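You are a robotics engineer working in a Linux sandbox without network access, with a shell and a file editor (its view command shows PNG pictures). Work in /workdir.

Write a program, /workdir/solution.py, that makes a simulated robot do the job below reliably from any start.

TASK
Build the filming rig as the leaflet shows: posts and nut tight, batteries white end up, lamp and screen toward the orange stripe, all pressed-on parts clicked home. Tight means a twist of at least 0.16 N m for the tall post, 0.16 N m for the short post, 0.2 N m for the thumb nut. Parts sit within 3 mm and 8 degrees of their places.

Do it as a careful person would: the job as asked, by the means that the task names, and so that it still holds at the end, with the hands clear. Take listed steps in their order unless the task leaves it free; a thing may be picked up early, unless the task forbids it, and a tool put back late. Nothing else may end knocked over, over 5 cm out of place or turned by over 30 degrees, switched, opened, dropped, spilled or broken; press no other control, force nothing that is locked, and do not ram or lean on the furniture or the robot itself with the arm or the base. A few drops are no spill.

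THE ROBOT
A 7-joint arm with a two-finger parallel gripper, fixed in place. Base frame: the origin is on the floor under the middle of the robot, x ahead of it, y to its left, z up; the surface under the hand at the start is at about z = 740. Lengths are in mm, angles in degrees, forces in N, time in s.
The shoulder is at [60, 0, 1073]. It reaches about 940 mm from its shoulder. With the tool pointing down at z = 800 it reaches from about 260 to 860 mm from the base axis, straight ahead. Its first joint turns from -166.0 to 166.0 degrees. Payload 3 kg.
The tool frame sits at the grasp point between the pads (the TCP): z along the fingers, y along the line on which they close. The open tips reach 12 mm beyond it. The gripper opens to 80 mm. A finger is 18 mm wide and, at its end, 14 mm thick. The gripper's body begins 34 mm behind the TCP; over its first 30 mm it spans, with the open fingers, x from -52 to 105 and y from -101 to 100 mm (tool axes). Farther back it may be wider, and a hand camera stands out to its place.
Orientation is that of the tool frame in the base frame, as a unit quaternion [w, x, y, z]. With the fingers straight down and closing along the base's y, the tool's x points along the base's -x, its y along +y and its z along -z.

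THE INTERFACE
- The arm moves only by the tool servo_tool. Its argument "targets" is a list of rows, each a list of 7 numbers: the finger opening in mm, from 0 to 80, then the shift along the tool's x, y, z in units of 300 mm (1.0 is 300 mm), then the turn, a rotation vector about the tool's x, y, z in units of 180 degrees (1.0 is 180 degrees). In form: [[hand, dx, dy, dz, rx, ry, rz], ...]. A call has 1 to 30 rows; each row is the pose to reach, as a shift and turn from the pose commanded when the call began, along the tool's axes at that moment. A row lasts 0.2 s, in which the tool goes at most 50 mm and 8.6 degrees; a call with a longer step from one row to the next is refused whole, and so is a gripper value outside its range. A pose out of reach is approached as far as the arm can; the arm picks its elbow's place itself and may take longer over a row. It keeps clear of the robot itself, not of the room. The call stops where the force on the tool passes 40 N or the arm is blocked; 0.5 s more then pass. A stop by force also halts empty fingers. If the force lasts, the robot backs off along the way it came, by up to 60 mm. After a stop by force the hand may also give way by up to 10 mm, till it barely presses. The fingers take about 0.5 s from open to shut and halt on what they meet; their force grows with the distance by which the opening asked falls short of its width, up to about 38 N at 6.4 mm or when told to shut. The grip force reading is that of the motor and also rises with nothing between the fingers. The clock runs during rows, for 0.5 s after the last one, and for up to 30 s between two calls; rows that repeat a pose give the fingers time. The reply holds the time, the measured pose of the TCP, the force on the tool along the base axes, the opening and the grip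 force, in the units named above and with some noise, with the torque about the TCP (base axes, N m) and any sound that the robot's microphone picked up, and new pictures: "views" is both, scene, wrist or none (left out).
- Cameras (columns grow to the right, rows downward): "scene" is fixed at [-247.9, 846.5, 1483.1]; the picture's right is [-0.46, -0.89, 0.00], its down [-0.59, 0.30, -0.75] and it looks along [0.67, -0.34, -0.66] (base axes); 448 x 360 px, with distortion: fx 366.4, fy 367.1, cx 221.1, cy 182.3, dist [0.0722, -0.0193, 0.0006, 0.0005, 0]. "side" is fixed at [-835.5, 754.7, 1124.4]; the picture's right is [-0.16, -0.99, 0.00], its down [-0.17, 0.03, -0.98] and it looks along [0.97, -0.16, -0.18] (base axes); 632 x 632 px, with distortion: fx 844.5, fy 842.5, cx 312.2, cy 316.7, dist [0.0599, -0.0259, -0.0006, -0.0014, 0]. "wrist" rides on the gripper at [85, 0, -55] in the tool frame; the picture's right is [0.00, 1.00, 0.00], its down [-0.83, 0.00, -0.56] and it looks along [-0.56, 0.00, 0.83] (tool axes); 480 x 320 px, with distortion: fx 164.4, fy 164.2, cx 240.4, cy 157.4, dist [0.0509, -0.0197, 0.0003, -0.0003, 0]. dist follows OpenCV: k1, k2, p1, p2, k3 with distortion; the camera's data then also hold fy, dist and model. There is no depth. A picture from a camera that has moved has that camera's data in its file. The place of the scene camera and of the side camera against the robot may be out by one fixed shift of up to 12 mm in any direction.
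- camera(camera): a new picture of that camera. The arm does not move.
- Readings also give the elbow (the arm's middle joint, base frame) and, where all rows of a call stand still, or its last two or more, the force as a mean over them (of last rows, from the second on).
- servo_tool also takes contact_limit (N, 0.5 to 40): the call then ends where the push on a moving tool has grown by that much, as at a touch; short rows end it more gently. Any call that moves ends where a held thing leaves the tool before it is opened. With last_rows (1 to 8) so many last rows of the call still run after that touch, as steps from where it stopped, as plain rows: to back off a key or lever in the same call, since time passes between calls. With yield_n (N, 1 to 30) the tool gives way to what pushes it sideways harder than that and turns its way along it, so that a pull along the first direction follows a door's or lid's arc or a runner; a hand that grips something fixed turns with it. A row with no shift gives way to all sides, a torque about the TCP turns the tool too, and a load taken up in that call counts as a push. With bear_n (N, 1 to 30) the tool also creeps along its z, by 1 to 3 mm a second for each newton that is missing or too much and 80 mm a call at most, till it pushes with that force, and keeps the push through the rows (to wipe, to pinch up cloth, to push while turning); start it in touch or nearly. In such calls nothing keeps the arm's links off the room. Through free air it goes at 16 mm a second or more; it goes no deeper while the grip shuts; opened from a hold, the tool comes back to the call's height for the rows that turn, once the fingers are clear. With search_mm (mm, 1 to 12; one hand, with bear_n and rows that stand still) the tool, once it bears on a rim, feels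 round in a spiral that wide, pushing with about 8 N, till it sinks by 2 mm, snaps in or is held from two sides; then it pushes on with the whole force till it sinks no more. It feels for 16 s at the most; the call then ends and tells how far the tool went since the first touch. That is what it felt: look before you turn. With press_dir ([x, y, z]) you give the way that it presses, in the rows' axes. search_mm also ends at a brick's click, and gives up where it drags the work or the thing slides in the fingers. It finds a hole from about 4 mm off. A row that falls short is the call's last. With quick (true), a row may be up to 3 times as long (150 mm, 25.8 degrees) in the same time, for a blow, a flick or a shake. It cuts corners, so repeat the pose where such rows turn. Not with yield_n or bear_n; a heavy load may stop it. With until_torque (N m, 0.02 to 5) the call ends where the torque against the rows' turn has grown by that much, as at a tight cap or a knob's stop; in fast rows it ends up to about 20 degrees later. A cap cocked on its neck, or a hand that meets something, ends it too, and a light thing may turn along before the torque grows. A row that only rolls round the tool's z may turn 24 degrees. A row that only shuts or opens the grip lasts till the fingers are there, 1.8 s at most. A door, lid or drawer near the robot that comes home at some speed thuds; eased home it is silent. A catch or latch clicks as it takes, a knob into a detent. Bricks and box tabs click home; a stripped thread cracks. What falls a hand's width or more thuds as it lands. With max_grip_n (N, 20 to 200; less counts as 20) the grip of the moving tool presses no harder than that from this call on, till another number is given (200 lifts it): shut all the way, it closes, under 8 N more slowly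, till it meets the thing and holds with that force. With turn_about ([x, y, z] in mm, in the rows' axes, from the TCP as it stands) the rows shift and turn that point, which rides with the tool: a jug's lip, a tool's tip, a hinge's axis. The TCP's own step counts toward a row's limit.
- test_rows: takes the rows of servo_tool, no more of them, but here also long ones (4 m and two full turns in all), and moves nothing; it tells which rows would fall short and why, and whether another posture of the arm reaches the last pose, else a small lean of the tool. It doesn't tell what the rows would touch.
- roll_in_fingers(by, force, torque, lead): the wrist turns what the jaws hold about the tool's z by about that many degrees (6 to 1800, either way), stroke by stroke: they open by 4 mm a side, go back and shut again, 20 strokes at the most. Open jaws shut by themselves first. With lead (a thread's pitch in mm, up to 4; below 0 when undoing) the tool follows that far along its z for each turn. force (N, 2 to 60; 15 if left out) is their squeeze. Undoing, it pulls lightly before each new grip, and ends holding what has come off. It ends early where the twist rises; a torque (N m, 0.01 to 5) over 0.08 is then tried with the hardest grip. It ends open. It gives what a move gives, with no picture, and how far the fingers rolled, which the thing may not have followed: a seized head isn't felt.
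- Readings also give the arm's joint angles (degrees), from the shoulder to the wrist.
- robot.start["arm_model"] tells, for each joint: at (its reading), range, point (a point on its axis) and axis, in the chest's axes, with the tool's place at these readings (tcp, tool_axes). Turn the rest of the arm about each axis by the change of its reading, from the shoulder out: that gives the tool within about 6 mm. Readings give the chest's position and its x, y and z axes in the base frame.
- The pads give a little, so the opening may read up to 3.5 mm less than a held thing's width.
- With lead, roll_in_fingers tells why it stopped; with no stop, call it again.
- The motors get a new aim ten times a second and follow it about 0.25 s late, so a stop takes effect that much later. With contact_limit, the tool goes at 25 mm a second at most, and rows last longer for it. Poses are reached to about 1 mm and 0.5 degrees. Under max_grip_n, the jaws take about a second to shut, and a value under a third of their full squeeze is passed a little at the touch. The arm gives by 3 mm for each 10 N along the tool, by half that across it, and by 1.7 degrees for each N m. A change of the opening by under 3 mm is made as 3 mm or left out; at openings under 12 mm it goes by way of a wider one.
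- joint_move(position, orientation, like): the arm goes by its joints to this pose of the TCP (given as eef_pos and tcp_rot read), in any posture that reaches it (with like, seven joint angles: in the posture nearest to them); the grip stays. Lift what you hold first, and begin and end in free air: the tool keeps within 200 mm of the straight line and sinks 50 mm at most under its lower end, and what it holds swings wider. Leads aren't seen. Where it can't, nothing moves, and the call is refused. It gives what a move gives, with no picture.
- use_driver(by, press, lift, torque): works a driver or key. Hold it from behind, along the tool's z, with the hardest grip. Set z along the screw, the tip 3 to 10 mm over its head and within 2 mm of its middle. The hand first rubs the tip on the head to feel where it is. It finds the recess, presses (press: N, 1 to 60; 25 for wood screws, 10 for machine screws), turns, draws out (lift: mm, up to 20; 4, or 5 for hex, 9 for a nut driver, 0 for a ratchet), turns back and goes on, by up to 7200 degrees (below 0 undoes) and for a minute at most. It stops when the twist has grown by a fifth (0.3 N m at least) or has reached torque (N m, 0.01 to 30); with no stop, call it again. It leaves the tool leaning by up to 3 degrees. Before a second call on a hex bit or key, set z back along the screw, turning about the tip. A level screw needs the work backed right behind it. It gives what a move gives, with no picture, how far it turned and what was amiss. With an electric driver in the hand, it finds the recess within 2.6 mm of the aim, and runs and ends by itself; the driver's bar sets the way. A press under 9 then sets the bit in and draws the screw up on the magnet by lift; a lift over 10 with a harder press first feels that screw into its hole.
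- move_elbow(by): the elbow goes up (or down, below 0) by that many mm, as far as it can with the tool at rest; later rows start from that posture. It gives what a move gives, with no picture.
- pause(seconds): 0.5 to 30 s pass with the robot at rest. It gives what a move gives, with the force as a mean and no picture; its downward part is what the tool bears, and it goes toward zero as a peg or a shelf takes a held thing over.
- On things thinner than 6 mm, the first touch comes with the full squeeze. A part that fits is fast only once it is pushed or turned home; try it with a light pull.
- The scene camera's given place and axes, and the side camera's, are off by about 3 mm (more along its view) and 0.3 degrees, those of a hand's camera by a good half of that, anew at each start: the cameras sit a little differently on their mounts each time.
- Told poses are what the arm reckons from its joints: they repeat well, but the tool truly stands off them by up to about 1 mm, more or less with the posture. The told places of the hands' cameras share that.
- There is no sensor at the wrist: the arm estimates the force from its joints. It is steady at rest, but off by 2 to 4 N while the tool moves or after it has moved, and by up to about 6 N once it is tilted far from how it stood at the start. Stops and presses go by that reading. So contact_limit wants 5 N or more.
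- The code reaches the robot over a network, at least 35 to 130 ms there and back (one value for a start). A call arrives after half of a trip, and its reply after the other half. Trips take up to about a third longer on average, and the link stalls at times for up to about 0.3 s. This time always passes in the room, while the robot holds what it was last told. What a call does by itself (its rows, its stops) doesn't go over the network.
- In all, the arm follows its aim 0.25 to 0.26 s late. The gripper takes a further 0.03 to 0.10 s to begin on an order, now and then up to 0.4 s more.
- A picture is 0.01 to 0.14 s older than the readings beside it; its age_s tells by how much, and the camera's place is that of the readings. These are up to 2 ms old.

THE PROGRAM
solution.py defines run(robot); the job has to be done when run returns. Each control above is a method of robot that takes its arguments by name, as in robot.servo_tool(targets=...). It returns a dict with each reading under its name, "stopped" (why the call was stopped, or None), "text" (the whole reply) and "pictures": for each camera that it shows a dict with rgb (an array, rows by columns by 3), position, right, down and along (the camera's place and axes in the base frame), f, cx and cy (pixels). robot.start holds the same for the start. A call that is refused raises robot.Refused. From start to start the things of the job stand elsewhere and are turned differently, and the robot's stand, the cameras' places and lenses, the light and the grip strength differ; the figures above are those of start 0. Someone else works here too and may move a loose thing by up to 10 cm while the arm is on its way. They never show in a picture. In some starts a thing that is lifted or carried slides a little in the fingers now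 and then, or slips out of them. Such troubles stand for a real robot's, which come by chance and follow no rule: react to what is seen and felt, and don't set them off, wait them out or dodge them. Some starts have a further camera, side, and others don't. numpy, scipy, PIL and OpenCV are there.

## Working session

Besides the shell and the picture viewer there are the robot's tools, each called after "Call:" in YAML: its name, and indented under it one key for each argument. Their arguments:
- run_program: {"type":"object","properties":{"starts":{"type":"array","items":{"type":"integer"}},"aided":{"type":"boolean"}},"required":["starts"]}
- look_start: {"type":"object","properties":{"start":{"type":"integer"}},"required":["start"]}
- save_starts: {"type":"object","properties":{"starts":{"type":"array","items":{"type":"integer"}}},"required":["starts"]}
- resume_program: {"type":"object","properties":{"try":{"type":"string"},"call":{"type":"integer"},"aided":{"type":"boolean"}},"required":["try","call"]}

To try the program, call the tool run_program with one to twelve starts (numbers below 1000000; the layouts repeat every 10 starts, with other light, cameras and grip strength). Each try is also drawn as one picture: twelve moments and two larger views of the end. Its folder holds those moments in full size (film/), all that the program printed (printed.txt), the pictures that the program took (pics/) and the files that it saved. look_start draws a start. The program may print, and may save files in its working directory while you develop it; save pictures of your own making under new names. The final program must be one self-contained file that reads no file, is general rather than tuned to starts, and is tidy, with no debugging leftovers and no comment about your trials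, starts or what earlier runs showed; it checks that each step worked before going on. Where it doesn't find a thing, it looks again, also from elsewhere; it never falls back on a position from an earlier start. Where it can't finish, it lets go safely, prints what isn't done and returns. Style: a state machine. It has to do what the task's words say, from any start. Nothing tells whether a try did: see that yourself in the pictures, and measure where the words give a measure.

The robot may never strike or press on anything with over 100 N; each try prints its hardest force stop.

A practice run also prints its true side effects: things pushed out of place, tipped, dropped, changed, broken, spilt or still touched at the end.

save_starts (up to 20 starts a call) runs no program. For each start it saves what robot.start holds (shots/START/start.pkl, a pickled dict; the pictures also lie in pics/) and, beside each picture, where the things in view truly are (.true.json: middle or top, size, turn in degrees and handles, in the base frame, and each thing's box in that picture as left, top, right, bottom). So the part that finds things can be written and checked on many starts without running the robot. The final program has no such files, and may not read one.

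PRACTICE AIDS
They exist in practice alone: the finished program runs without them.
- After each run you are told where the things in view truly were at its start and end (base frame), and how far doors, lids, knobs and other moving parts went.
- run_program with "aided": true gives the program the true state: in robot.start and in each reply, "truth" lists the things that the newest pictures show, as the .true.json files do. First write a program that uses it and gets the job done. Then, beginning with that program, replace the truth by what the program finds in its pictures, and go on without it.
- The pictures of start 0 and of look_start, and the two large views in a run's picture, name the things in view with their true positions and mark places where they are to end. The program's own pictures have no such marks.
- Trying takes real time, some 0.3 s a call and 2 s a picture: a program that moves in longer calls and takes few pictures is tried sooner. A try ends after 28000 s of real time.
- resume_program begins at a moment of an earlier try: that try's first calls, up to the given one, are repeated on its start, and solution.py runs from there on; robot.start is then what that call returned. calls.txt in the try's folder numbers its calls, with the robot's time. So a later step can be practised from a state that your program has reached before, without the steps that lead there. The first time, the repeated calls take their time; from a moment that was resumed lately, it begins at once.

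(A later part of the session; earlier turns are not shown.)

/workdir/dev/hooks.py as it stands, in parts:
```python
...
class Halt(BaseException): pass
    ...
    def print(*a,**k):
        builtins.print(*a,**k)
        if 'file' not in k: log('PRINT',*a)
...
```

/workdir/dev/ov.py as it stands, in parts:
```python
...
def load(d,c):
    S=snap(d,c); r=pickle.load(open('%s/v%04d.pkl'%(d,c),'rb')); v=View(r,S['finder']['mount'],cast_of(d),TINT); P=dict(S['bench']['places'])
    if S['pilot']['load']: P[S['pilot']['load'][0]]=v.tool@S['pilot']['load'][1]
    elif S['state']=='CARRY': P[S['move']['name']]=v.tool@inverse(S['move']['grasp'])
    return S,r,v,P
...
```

Call:
run_program:
  starts: [139,140,141,142,143,144,145,146,147]
  aided: true

```text
start 139: the program ran to its end; ended at 1514 s after 613 calls; force stops 0; side effects: none; picture: runs/048_start139/film.png
truly, at the start (base frame, mm): rig plate middle [515.0, 628.0, 757.0], turned -48.0 degrees; phone cradle middle [166.0, 841.0, 788.0], turned -22.0 degrees; smartphone middle [801.0, 413.0, 781.0], turned -59.0 degrees; microphone middle [748.0, 322.0, 795.0], turned -59.0 degrees; lamp filter middle [760.0, 388.0, 790.0], turned -59.0 degrees; battery middle [691.0, 416.0, 770.0], turned -59.0 degrees; battery middle [716.0, 373.0, 770.0], turned -59.0 degrees; tall post middle [344.0, 743.0, 776.0], turned 152.0 degrees; short post middle [544.0, 307.0, 764.0], turned 135.0 degrees; thumb nut middle [276.0, 573.0, 749.0], turned 158.0 degrees; video lamp middle [370.0, 821.0, 777.0], turned -41.0 degrees; battery cover middle [212.0, 614.0, 749.0], turned -15.0 degrees; top clamp middle [426.0, 435.0, 751.0], turned -58.0 degrees; microphone holder middle [608.0, 323.0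, 762.0], turned -52.0 degrees; windscreen middle [680.0, 266.0, 762.0], turned -31.0 degrees
truly, at the end (base frame, mm): rig plate middle [516.0, 598.0, 757.0], turned -40.0 degrees; phone cradle middle [514.0, 596.0, 799.0], turned -40.0 degrees; smartphone middle [529.0, 613.0, 798.0], turned -40.0 degrees; microphone middle [626.0, 519.0, 855.0], turned -25.0 degrees; lamp filter middle [405.0, 675.0, 861.0], turned -40.0 degrees; battery middle [409.0, 705.0, 873.0], turned -15.0 degrees; battery middle [434.0, 685.0, 873.0], turned 50.0 degrees; tall post middle [419.0, 692.0, 788.0], turned 146.0 degrees; short post middle [626.0, 519.0, 775.0], turned 144.0 degrees; thumb nut middle [502.0, 581.0, 772.0], turned -96.0 degrees; video lamp middle [416.0, 690.0, 849.0], turned -40.0 degrees; battery cover middle [421.0, 696.0, 896.0], turned -40.0 degrees; top clamp middle [531.0, 616.0, 838.0], turned -40.0 degrees; microphone holder middle [626.0, 519.0, 809.0], turned -43.0 degrees; windscreen middle [626.0, 519.0, 899.0], turned -27.0 degrees; parts block middle [751.0, 399.0, 752.0], turned -54.0 degrees
The rig is built.

start 140: the program ran to its end; ended at 1668 s after 686 calls; force stops 0; side effects: none; picture: runs/048_start140/film.png
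truly, at the start (base frame, mm): rig plate middle [494.0, 590.0, 757.0], turned -41.0 degrees; phone cradle middle [188.0, 840.0, 788.0], turned -18.0 degrees; smartphone middle [778.0, 441.0, 781.0], turned -46.0 degrees; microphone middle [746.0, 340.0, 795.0], turned -46.0 degrees; lamp filter middle [744.0, 407.0, 790.0], turned -46.0 degrees; battery middle [670.0, 419.0, 770.0], turned -46.0 degrees; battery middle [704.0, 383.0, 770.0], turned -46.0 degrees; tall post middle [308.0, 758.0, 776.0], turned 128.0 degrees; short post middle [467.0, 385.0, 764.0], turned 115.0 degrees; thumb nut middle [343.0, 506.0, 749.0], turned 169.0 degrees; video lamp middle [348.0, 834.0, 777.0], turned -63.0 degrees; battery cover middle [249.0, 557.0, 749.0], turned -57.0 degrees; top clamp middle [423.0, 461.0, 751.0], turned -35.0 degrees; microphone holder middle [566.0, 308.0, 762.0], turned -35.0 degrees; windscreen middle [698.0, 268.0, 762.0], turned -76.0 degrees
truly, at the end (base frame, mm): rig plate middle [495.0, 590.0, 757.0], turned -41.0 degrees; phone cradle middle [493.0, 588.0, 799.0], turned -41.0 degrees; smartphone middle [509.0, 605.0, 798.0], turned -41.0 degrees; microphone middle [603.0, 509.0, 855.0], turned -10.0 degrees; lamp filter middle [385.0, 669.0, 861.0], turned -41.0 degrees; battery middle [390.0, 699.0, 873.0], turned 41.0 degrees; battery middle [415.0, 678.0, 873.0], turned 49.0 degrees; tall post middle [399.0, 686.0, 788.0], turned 118.0 degrees; short post middle [603.0, 509.0, 775.0], turned 79.0 degrees; thumb nut middle [481.0, 573.0, 772.0], turned -73.0 degrees; video lamp middle [397.0, 683.0, 849.0], turned -41.0 degrees; battery cover middle [402.0, 689.0, 896.0], turned -41.0 degrees; top clamp middle [511.0, 608.0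, 838.0], turned -41.0 degrees; microphone holder middle [603.0, 509.0, 809.0], turned -17.0 degrees; windscreen middle [603.0, 509.0, 899.0], turned -57.0 degrees; parts block middle [728.0, 415.0, 752.0], turned -45.0 degrees
short post, carry: the arm was stopped on its way: stopped in row 9: the held thing left the tool; the commanded pose is now the measured one
short post, carry: the short post left the fingers
The rig is built.

start 141: the program ran to its end; ended at 1538 s after 619 calls; force stops 0; side effects: none; picture: runs/048_start141/film.png
truly, at the start (base frame, mm): rig plate middle [515.0, 620.0, 757.0], turned -61.0 degrees; phone cradle middle [151.0, 801.0, 788.0], turned -86.0 degrees; smartphone middle [813.0, 439.0, 781.0], turned -51.0 degrees; microphone middle [772.0, 342.0, 795.0], turned -51.0 degrees; lamp filter middle [775.0, 409.0, 790.0], turned -51.0 degrees; battery middle [703.0, 427.0, 770.0], turned -51.0 degrees; battery middle [734.0, 388.0, 770.0], turned -51.0 degrees; tall post middle [252.0, 750.0, 776.0], turned 121.0 degrees; short post middle [422.0, 368.0, 764.0], turned 156.0 degrees; thumb nut middle [331.0, 487.0, 749.0], turned 156.0 degrees; video lamp middle [378.0, 834.0, 777.0], turned -52.0 degrees; battery cover middle [201.0, 653.0, 749.0], turned -44.0 degrees; top clamp middle [431.0, 498.0, 751.0], turned -63.0 degrees; microphone holder middle [605.0, 401.0, 762.0], turned -29.0 degrees; windscreen middle [710.0, 293.0, 762.0], turned -10.0 degrees
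truly, at the end (base frame, mm): rig plate middle [503.0, 588.0, 757.0], turned -50.0 degrees; phone cradle middle [501.0, 586.0, 799.0], turned -50.0 degrees; smartphone middle [518.0, 601.0, 798.0], turned -50.0 degrees; microphone middle [597.0, 490.0, 855.0], turned -35.0 degrees; lamp filter middle [408.0, 685.0, 861.0], turned -51.0 degrees; battery middle [418.0, 714.0, 873.0], turned 39.0 degrees; battery middle [438.0, 689.0, 873.0], turned 36.0 degrees; tall post middle [425.0, 698.0, 788.0], turned 105.0 degrees; short post middle [597.0, 490.0, 775.0], turned 150.0 degrees; thumb nut middle [486.0, 574.0, 772.0], turned -91.0 degrees; video lamp middle [422.0, 696.0, 849.0], turned -51.0 degrees; battery cover middle [428.0, 701.0, 896.0], turned -50.0 degrees; top clamp middle [522.0, 603.0, 838.0], turned -50.0 degrees; microphone holder middle [597.0, 490.0, 809.0], turned -20.0 degrees; windscreen middle [597.0, 490.0, 899.0], turned 0.0 degrees; parts block middle [765.0, 409.0, 752.0], turned -50.0 degrees
The rig is built.

start 142: the program ran to its end; ended at 1555 s after 629 calls; force stops 0; side effects: none; picture: runs/048_start142/film.png
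truly, at the start (base frame, mm): rig plate middle [473.0, 589.0, 757.0], turned -43.0 degrees; phone cradle middle [172.0, 745.0, 788.0], turned -71.0 degrees; smartphone middle [743.0, 474.0, 781.0], turned -42.0 degrees; microphone middle [717.0, 372.0, 795.0], turned -42.0 degrees; lamp filter middle [710.0, 438.0, 790.0], turned -42.0 degrees; battery middle [636.0, 446.0, 770.0], turned -42.0 degrees; battery middle [673.0, 412.0, 770.0], turned -42.0 degrees; tall post middle [452.0, 772.0, 776.0], turned 120.0 degrees; short post middle [563.0, 322.0, 764.0], turned 105.0 degrees; thumb nut middle [323.0, 544.0, 749.0], turned 131.0 degrees; video lamp middle [353.0, 820.0, 777.0], turned -59.0 degrees; battery cover middle [278.0, 792.0, 749.0], turned -25.0 degrees; top clamp middle [412.0, 458.0, 751.0], turned -47.0 degrees; microphone holder middle [632.0, 339.0, 762.0], turned -32.0 degrees; windscreen middle [668.0, 204.0, 762.0], turned -49.0 degrees
truly, at the end (base frame, mm): rig plate middle [474.0, 589.0, 757.0], turned -43.0 degrees; phone cradle middle [472.0, 587.0, 799.0], turned -43.0 degrees; smartphone middle [488.0, 605.0, 798.0], turned -43.0 degrees; microphone middle [579.0, 504.0, 855.0], turned -27.0 degrees; lamp filter middle [367.0, 672.0, 861.0], turned -43.0 degrees; battery middle [372.0, 702.0, 873.0], turned 47.0 degrees; battery middle [396.0, 680.0, 873.0], turned 46.0 degrees; tall post middle [381.0, 688.0, 788.0], turned 94.0 degrees; short post middle [579.0, 505.0, 775.0], turned 124.0 degrees; thumb nut middle [459.0, 573.0, 772.0], turned -144.0 degrees; video lamp middle [379.0, 685.0, 849.0], turned -43.0 degrees; battery cover middle [384.0, 691.0, 896.0], turned -43.0 degrees; top clamp middle [490.0, 607.0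, 838.0], turned -43.0 degrees; microphone holder middle [579.0, 505.0, 809.0], turned -16.0 degrees; windscreen middle [579.0, 504.0, 899.0], turned -17.0 degrees; parts block middle [702.0, 437.0, 752.0], turned -42.0 degrees
The rig is built.

start 143: the program ran to its end; ended at 1685 s after 660 calls; force stops 0; side effects: none; picture: runs/048_start143/film.png
truly, at the start (base frame, mm): rig plate middle [511.0, 604.0, 757.0], turned -39.0 degrees; phone cradle middle [233.0, 826.0, 788.0], turned -95.0 degrees; smartphone middle [817.0, 451.0, 781.0], turned -53.0 degrees; microphone middle [773.0, 355.0, 795.0], turned -53.0 degrees; lamp filter middle [779.0, 422.0, 790.0], turned -53.0 degrees; battery middle [706.0, 443.0, 770.0], turned -53.0 degrees; battery middle [737.0, 403.0, 770.0], turned -53.0 degrees; tall post middle [291.0, 740.0, 776.0], turned 133.0 degrees; short post middle [510.0, 305.0, 764.0], turned 115.0 degrees; thumb nut middle [322.0, 546.0, 749.0], turned 145.0 degrees; video lamp middle [381.0, 827.0, 777.0], turned -19.0 degrees; battery cover middle [327.0, 615.0, 749.0], turned -52.0 degrees; top clamp middle [387.0, 520.0, 751.0], turned -34.0 degrees; microphone holder middle [540.0, 404.0, 762.0], turned -70.0 degrees; windscreen middle [613.0, 359.0, 762.0], turned -83.0 degrees
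truly, at the end (base frame, mm): rig plate middle [511.0, 605.0, 757.0], turned -39.0 degrees; phone cradle middle [509.0, 602.0, 799.0], turned -39.0 degrees; smartphone middle [523.0, 620.0, 798.0], turned -39.0 degrees; microphone middle [621.0, 528.0, 855.0], turned -8.0 degrees; lamp filter middle [399.0, 680.0, 861.0], turned -39.0 degrees; battery middle [402.0, 711.0, 873.0], turned 6.0 degrees; battery middle [427.0, 691.0, 873.0], turned 31.0 degrees; tall post middle [412.0, 697.0, 788.0], turned 126.0 degrees; short post middle [622.0, 527.0, 775.0], turned -172.0 degrees; thumb nut middle [497.0, 587.0, 772.0], turned -95.0 degrees; video lamp middle [410.0, 694.0, 849.0], turned -39.0 degrees; battery cover middle [415.0, 700.0, 896.0], turned -39.0 degrees; top clamp middle [526.0, 623.0, 838.0], turned -38.0 degrees; microphone holder middle [622.0, 527.0, 809.0], turned -72.0 degrees; windscreen middle [621.0, 528.0, 899.0], turned -33.0 degrees; parts block middle [781.0, 408.0, 752.0], turned -53.0 degrees
short post, carry: the arm was stopped on its way: stopped in row 9: the held thing left the tool; the commanded pose is now the measured one
The rig is built.

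start 144: the program ran to its end; ended at 1373 s after 404 calls; force stops 0; side effects: none; picture: runs/048_start144/film.png
truly, at the start (base frame, mm): rig plate middle [530.0, 577.0, 757.0], turned -40.0 degrees; phone cradle middle [183.0, 769.0, 788.0], turned -78.0 degrees; smartphone middle [788.0, 418.0, 781.0], turned -56.0 degrees; microphone middle [739.0, 324.0, 795.0], turned -56.0 degrees; lamp filter middle [748.0, 391.0, 790.0], turned -56.0 degrees; battery middle [677.0, 415.0, 770.0], turned -56.0 degrees; battery middle [705.0, 374.0, 770.0], turned -56.0 degrees; tall post middle [426.0, 786.0, 776.0], turned 131.0 degrees; short post middle [477.0, 420.0, 764.0], turned 170.0 degrees; thumb nut middle [332.0, 511.0, 749.0], turned 136.0 degrees; video lamp middle [353.0, 835.0, 777.0], turned -21.0 degrees; battery cover middle [353.0, 725.0, 749.0], turned -39.0 degrees; top clamp middle [431.0, 455.0, 751.0], turned -77.0 degrees; microphone holder middle [482.0, 351.0, 762.0], turned -61.0 degrees; windscreen middle [572.0, 229.0, 762.0], turned -36.0 degrees; parts block middle [748.0, 391.0, 752.0], turned -56.0 degrees
truly, at the end (base frame, mm): rig plate middle [529.0, 577.0, 757.0], turned -40.0 degrees; phone cradle middle [527.0, 576.0, 799.0], turned -40.0 degrees; smartphone middle [788.0, 418.0, 781.0], turned -56.0 degrees; microphone middle [739.0, 324.0, 795.0], turned -56.0 degrees; lamp filter middle [748.0, 391.0, 790.0], turned -56.0 degrees; battery middle [677.0, 415.0, 770.0], turned -56.0 degrees; battery middle [705.0, 374.0, 770.0], turned -56.0 degrees; tall post middle [432.0, 672.0, 788.0], turned 108.0 degrees; short post middle [639.0, 498.0, 775.0], turned -154.0 degrees; thumb nut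 middle [514.0, 561.0, 772.0], turned -103.0 degrees; video lamp middle [361.0, 915.0, 777.0], turned -15.0 degrees; battery cover middle [254.0, 632.0, 749.0], turned -34.0 degrees; top clamp middle [431.0, 455.0, 751.0], turned -77.0 degrees; microphone holder middle [482.0, 351.0, 762.0], turned -61.0 degrees; windscreen middle [572.0, 229.0, 762.0], turned -36.0 degrees
short post, carry: the short post left the fingers
lamp, plan: no way to go on was found
lamp, plan: no way to go on was found
lamp, plan: no way to go on was found
lamp, plan: no way to go on was found
lamp, plan: no way to go on was found
lamp, plan: no way to go on was found
lamp, plan: no way to go on was found
Not done: lamp, holder, left battery, right battery, filter, cover, phone, microphone, windscreen, clamp

start 145: the program ran to its end; ended at 1434 s after 569 calls; force stops 0; side effects: none; picture: runs/048_start145/film.png
truly, at the start (base frame, mm): rig plate middle [508.0, 594.0, 757.0], turned -52.0 degrees; phone cradle middle [193.0, 822.0, 788.0], turned -55.0 degrees; smartphone middle [810.0, 438.0, 781.0], turned -38.0 degrees; microphone middle [792.0, 334.0, 795.0], turned -38.0 degrees; lamp filter middle [780.0, 400.0, 790.0], turned -38.0 degrees; battery middle [705.0, 401.0, 770.0], turned -38.0 degrees; battery middle [745.0, 371.0, 770.0], turned -38.0 degrees; tall post middle [315.0, 687.0, 776.0], turned 123.0 degrees; short post middle [552.0, 375.0, 764.0], turned 145.0 degrees; thumb nut middle [325.0, 550.0, 749.0], turned 155.0 degrees; video lamp middle [355.0, 826.0, 777.0], turned -34.0 degrees; battery cover middle [211.0, 642.0, 749.0], turned -45.0 degrees; top clamp middle [431.0, 485.0, 751.0], turned -46.0 degrees; microphone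 holder middle [453.0, 328.0, 762.0], turned -34.0 degrees; windscreen middle [641.0, 189.0, 762.0], turned -48.0 degrees
truly, at the end (base frame, mm): rig plate middle [520.0, 569.0, 757.0], turned -51.0 degrees; phone cradle middle [517.0, 568.0, 799.0], turned -50.0 degrees; smartphone middle [534.0, 583.0, 798.0], turned -50.0 degrees; microphone middle [613.0, 471.0, 855.0], turned -20.0 degrees; lamp filter middle [425.0, 666.0, 861.0], turned -50.0 degrees; battery middle [435.0, 695.0, 873.0], turned 9.0 degrees; battery middle [455.0, 669.0, 873.0], turned 38.0 degrees; tall post middle [442.0, 680.0, 788.0], turned 103.0 degrees; short post middle [613.0, 471.0, 775.0], turned 157.0 degrees; thumb nut middle [503.0, 555.0, 772.0], turned -93.0 degrees; video lamp middle [439.0, 677.0, 849.0], turned -51.0 degrees; battery cover middle [445.0, 682.0, 896.0], turned -50.0 degrees; top clamp middle [538.0, 585.0, 838.0], turned -50.0 degrees; microphone holder middle [613.0, 471.0, 809.0], turned -38.0 degrees; windscreen middle [613.0, 471.0, 899.0], turned -24.0 degrees; parts block middle [772.0, 398.0, 752.0], turned -38.0 degrees
The rig is built.

start 146: the program ran to its end; ended at 1755 s after 668 calls; force stops 0; side effects: none; picture: runs/048_start146/film.png
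truly, at the start (base frame, mm): rig plate middle [527.0, 611.0, 757.0], turned -48.0 degrees; phone cradle middle [173.0, 778.0, 788.0], turned -81.0 degrees; smartphone middle [792.0, 434.0, 781.0], turned -33.0 degrees; microphone middle [783.0, 329.0, 795.0], turned -33.0 degrees; lamp filter middle [766.0, 394.0, 790.0], turned -33.0 degrees; battery middle [691.0, 389.0, 770.0], turned -33.0 degrees; battery middle [733.0, 362.0, 770.0], turned -33.0 degrees; tall post middle [263.0, 745.0, 776.0], turned 148.0 degrees; short post middle [606.0, 392.0, 764.0], turned 129.0 degrees; thumb nut middle [313.0, 488.0, 749.0], turned 102.0 degrees; video lamp middle [382.0, 790.0, 777.0], turned -47.0 degrees; battery cover middle [255.0, 552.0, 749.0], turned -43.0 degrees; top clamp middle [342.0, 580.0, 751.0], turned -53.0 degrees; microphone holder middle [581.0, 344.0, 762.0], turned -29.0 degrees; windscreen middle [658.0, 315.0, 762.0], turned -38.0 degrees
truly, at the end (base frame, mm): rig plate middle [530.0, 587.0, 757.0], turned -43.0 degrees; phone cradle middle [529.0, 584.0, 799.0], turned -42.0 degrees; smartphone middle [545.0, 601.0, 798.0], turned -43.0 degrees; microphone middle [636.0, 501.0, 855.0], turned -13.0 degrees; lamp filter middle [423.0, 670.0, 861.0], turned -43.0 degrees; battery middle [429.0, 700.0, 873.0], turned 2.0 degrees; battery middle [453.0, 677.0, 873.0], turned 45.0 degrees; tall post middle [438.0, 686.0, 788.0], turned -164.0 degrees; short post middle [636.0, 502.0, 775.0], turned 150.0 degrees; thumb nut middle [515.0, 570.0, 772.0], turned -145.0 degrees; video lamp middle [436.0, 683.0, 849.0], turned -43.0 degrees; battery cover middle [441.0, 689.0, 896.0], turned -43.0 degrees; top clamp middle [547.0, 604.0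, 838.0], turned -42.0 degrees; microphone holder middle [636.0, 502.0, 809.0], turned -12.0 degrees; windscreen middle [636.0, 501.0, 899.0], turned -22.0 degrees; parts block middle [760.0, 390.0, 752.0], turned -34.0 degrees
The rig is built.

start 147: the program ran to its end; ended at 1845 s after 679 calls; force stops 0; side effects: none; picture: runs/048_start147/film.png
truly, at the start (base frame, mm): rig plate middle [660.0, 150.0, 757.0], turned -90.0 degrees; phone cradle middle [604.0, 525.0, 788.0], turned -86.0 degrees; smartphone middle [804.0, -194.0, 781.0], turned -59.0 degrees; microphone middle [751.0, -285.0, 795.0], turned -59.0 degrees; lamp filter middle [763.0, -219.0, 790.0], turned -59.0 degrees; battery middle [694.0, -191.0, 770.0], turned -59.0 degrees; battery middle [720.0, -233.0, 770.0], turned -59.0 degrees; tall post middle [602.0, 363.0, 776.0], turned 99.0 degrees; short post middle [386.0, 18.0, 764.0], turned 84.0 degrees; thumb nut middle [475.0, 265.0, 749.0], turned 78.0 degrees; video lamp middle [675.0, 383.0, 777.0], turned -106.0 degrees; battery cover middle [497.0, 347.0, 749.0], turned -123.0 degrees; top clamp middle [542.0, 236.0, 751.0], turned -107.0 degrees; microphone holder middle [536.0, -109.0, 762.0], turned -85.0 degrees; windscreen middle [410.0, -151.0, 762.0], turned -70.0 degrees; parts block middle [763.0, -219.0, 752.0], turned -59.0 degrees
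truly, at the end (base frame, mm): rig plate middle [659.0, 150.0, 757.0], turned -90.0 degrees; phone cradle middle [656.0, 151.0, 799.0], turned -90.0 degrees; smartphone middle [679.0, 151.0, 798.0], turned -90.0 degrees; microphone middle [669.0, 16.0, 855.0], turned 21.0 degrees; lamp filter middle [647.0, 285.0, 861.0], turned -90.0 degrees; battery middle [673.0, 301.0, 873.0], turned -15.0 degrees; battery middle [673.0, 269.0, 873.0], turned 1.0 degrees; tall post middle [669.0, 285.0, 788.0], turned 101.0 degrees; short post middle [669.0, 15.0, 775.0], turned 86.0 degrees; thumb nut middle [637.0, 150.0, 772.0], turned 177.0 degrees; video lamp middle [665.0, 285.0, 849.0], turned -90.0 degrees; battery cover middle [673.0, 285.0, 896.0], turned -90.0 degrees; top clamp middle [683.0, 151.0, 838.0], turned -90.0 degrees; microphone holder middle [669.0, 15.0, 809.0], turned -70.0 degrees; windscreen middle [669.0, 16.0, 899.0], turned -40.0 degrees; leaflet middle [859.0, 162.0, 873.0], turned -92.0 degrees
microphone, carry: the arm was stopped on its way: stopped in row 4: the held thing left the tool; the commanded pose is now the measured one
microphone, plan: not found: microphone
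The rig is built.
```

```bash
cd /workdir; grep -nE "lamp|MOVE|PRINT|bare" runs/048_start144/log.txt | sed 's/(.*r[0-9]*).*=>/=>/' | cut -c1-190 | head -50; python3 - <<'E'
import pickle,glob
last=None
for f in sorted(glob.glob('runs/048_start144/v*.pkl')):
    r=pickle.load(open(f,'rb')); t=[(t['centre'],t['yaw']) for t in r['truth'] if t['name']=='video lamp']
    if t and t!=last: print(f[-8:-4],t,r['eef_pos']); last=t
E
```

```text
5:#46 search lamp 0.53:0.53 0.37 0.10 0.18 0.01 0.10 0.02 0.02 0.16 0.01 0.02 0.09 ERR(-0.6 0.8 0.5 y0.5)
12:#46 search clamp 0.58:0.58 0.42 0.25 0.15 0.15 0.07 0.03 0.03 0.02 0.03 0.00 0.00 ERR(0.3 0.1 0.0 y0.3)
16:#46 MOVE PARK cover (0, 0, 17.5) lean 0 {'reach': 3}
21:#66 MOVE MOUNT tall post (0, 0, 47) lean 30 {'reach': 4, 'lean': 10}
22:#68 bare lamp 0.56 ERR(-8.8 -79.6 1.0 y-5.7)
35:#119 MOVE MOUNT short post (0, 0, 23) lean 0 {}
36:#121 bare windscreen 0.31 ERR(0.2 0.4 0.1)
40:#128 PRINT short post, carry: the short post left the fingers
45:#148 MOVE MOUNT short post (0, 0, 23) lean 0 {}
58:#200 MOVE MOUNT cradle (0, 32.3, 72) lean 0 {'reach': 3}
59:#202 bare lamp 0.80 ERR(-8.8 -79.6 1.0 y-5.7)
61:#206 refit lamp s0.08 n1007 c0.13 d(-0.7 -0.1 0.0|-0.0 -0.0 2.3) ERR(-9.5 -79.6 1.0 y-3.4)
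62:#212 search lamp 0.54:0.54 0.37 0.16 0.16 0.13 0.14 0.16 0.02 0.08 0.11 0.10 0.14 ERR(-0.7 1.2 1.0 y-0.1)
64:#212 MOVE MOUNT cradle (0, 32.3, 72) lean 0 {'reach': 3}
73:#234 MOVE MOUNT nut (0, 0, 17.5) lean 0 {}
85:#343 == PLAN lamp real 619s sim 1107
86:#343 PRINT lamp, plan: no way to go on was found
87:#343 == RECOVER lamp real 619s sim 1107
89:#353 lie lamp 418 => 0.36 up(0.00 0.00 1.00) at(360 916 778)  ERR(-0.6 1.2 1.0 y-0.4)
90:#353 == PLAN lamp real 668s sim 1126
91:#353 PRINT lamp, plan: no way to go on was found
92:#353 == RECOVER lamp real 668s sim 1126
94:#363 lie lamp 418 => 0.37 up(0.00 0.00 1.00) at(360 916 778)  ERR(-0.7 0.8 1.0 y-0.2)
95:#363 == PLAN lamp real 726s sim 1168
96:#363 PRINT lamp, plan: no way to go on was found
97:#363 == RECOVER lamp real 726s sim 1168
99:#373 lie lamp 418 => 0.36 up(0.00 0.00 1.00) at(360 916 778)  ERR(-0.8 0.9 1.0 y-0.2)
100:#373 == PLAN lamp real 788s sim 1212
101:#373 PRINT lamp, plan: no way to go on was found
102:#373 == RECOVER lamp real 788s sim 1212
104:#383 lie lamp 418 => 0.35 up(0.00 0.00 1.00) at(360 916 778)  ERR(-0.7 1.0 1.0 y-0.3)
105:#383 == PLAN lamp real 839s sim 1256
106:#383 PRINT lamp, plan: no way to go on was found
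107:#383 == RECOVER lamp real 839s sim 1256
109:#393 lie lamp 418 => 0.35 up(0.00 0.00 1.00) at(360 916 778)  ERR(-0.7 1.1 1.0 y-0.3)
110:#393 == PLAN lamp real 883s sim 1301
111:#393 PRINT lamp, plan: no way to go on was found
112:#393 == RECOVER lamp real 883s sim 1301
114:#403 lie lamp 418 => 0.36 up(0.00 0.00 1.00) at(360 916 778)  ERR(-0.8 1.0 1.0 y-0.2)
115:#403 == PLAN lamp real 925s sim 1343
116:#403 PRINT lamp, plan: no way to go on was found
117:#403 == RECOVER lamp real 925s sim 1343
118:#403 == FINISH lamp real 925s sim 1343
119:#403 PRINT Not done: lamp, holder, left battery, right battery, filter, cover, phone, microphone, windscreen, clamp
0001 [([353.0, 835.0, 777.0], -21.0)] [460.1, 153.6, 1003.6]
0068 [([361.0, 915.0, 777.0], -15.0)] [425.2, 770.6, 816.8]
```

View /workdir/runs/048_start144/film.png

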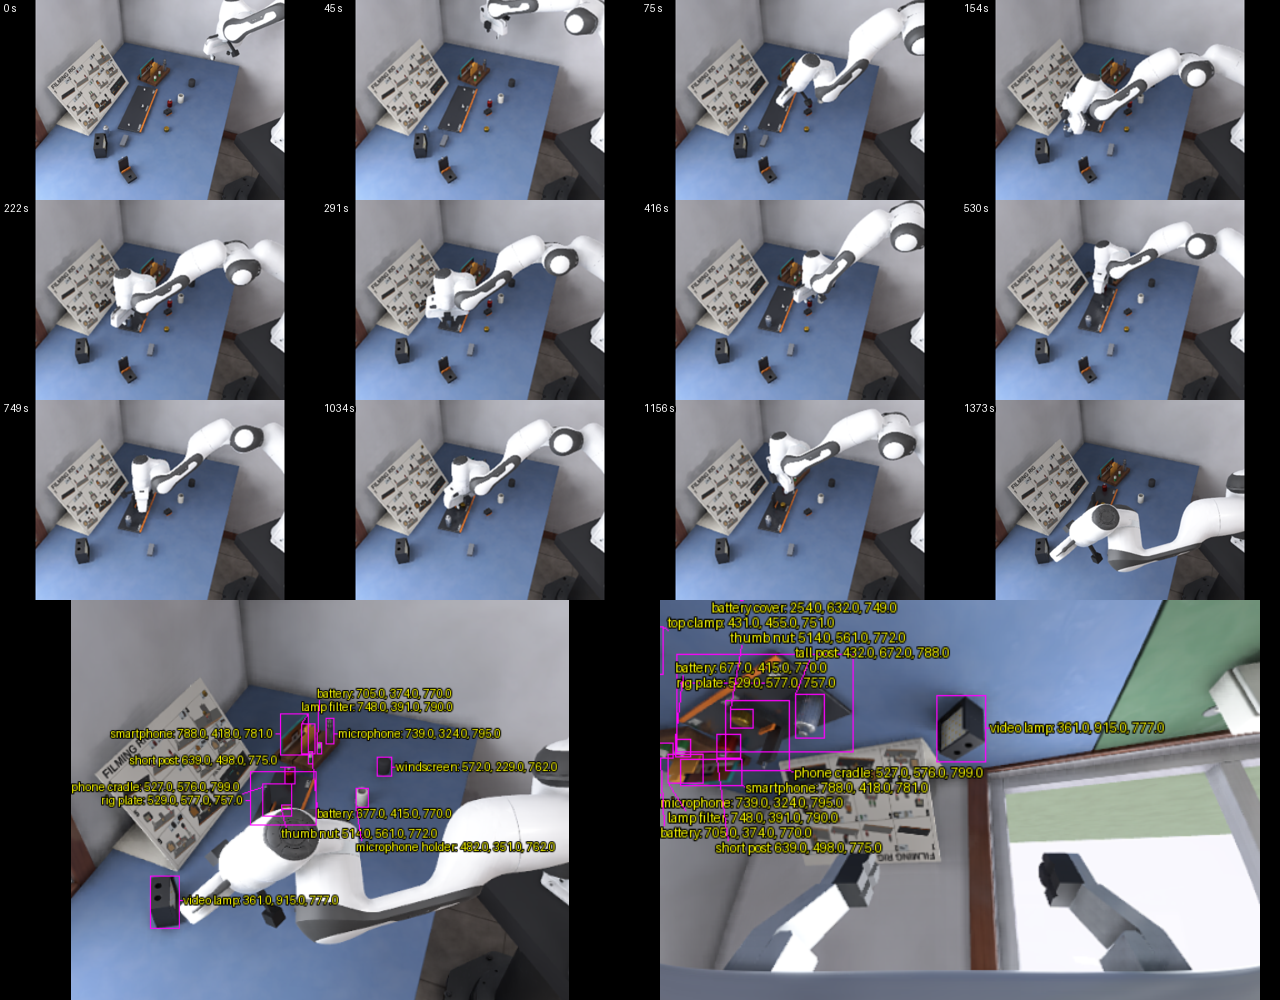

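```bash
cd /workdir; ls; ls runs | tail -12; wc -l src/*.py; cat dev/mk.py
```

```text
dev
pics
runs
shots
solution.py
src
start0
047_start136
047_start137
047_start138
048_start139
048_start140
048_start141
048_start142
048_start143
048_start144
048_start145
048_start146
048_start147
   251 src/a_geometry.py
   160 src/b_parts.py
   364 src/c_vision.py
    77 src/d_search.py
   183 src/e_arm.py
   230 src/f_bench.py
   282 src/g_finder.py
   357 src/h_planner.py
   408 src/i_builder.py
  2312 total
# python3 dev/mk.py dev [resume.pkl|-] [until]   |   python3 dev/mk.py final
import sys,glob,os
src=''.join(open(f).read() for f in sorted(glob.glob('/workdir/src/[a-z]_*.py')))
if sys.argv[1]=='final':
    out='\n'.join(l for l in src.split('\n') if not l.rstrip().endswith('#dev'))
else:
    resume=sys.argv[2] if len(sys.argv)>2 and sys.argv[2]!='-' else None
    out=src+'\n\n'+open('/workdir/dev/hooks.py').read()+'\ndef run(robot): dev_run(robot,%r,%r,%r)\n'%(resume and os.path.abspath(resume),sys.argv[3] if len(sys.argv)>3 else None,sys.argv[4] if len(sys.argv)>4 else None)
open('/workdir/solution.py','w').write(out); compile(out,'solution.py','exec')
```

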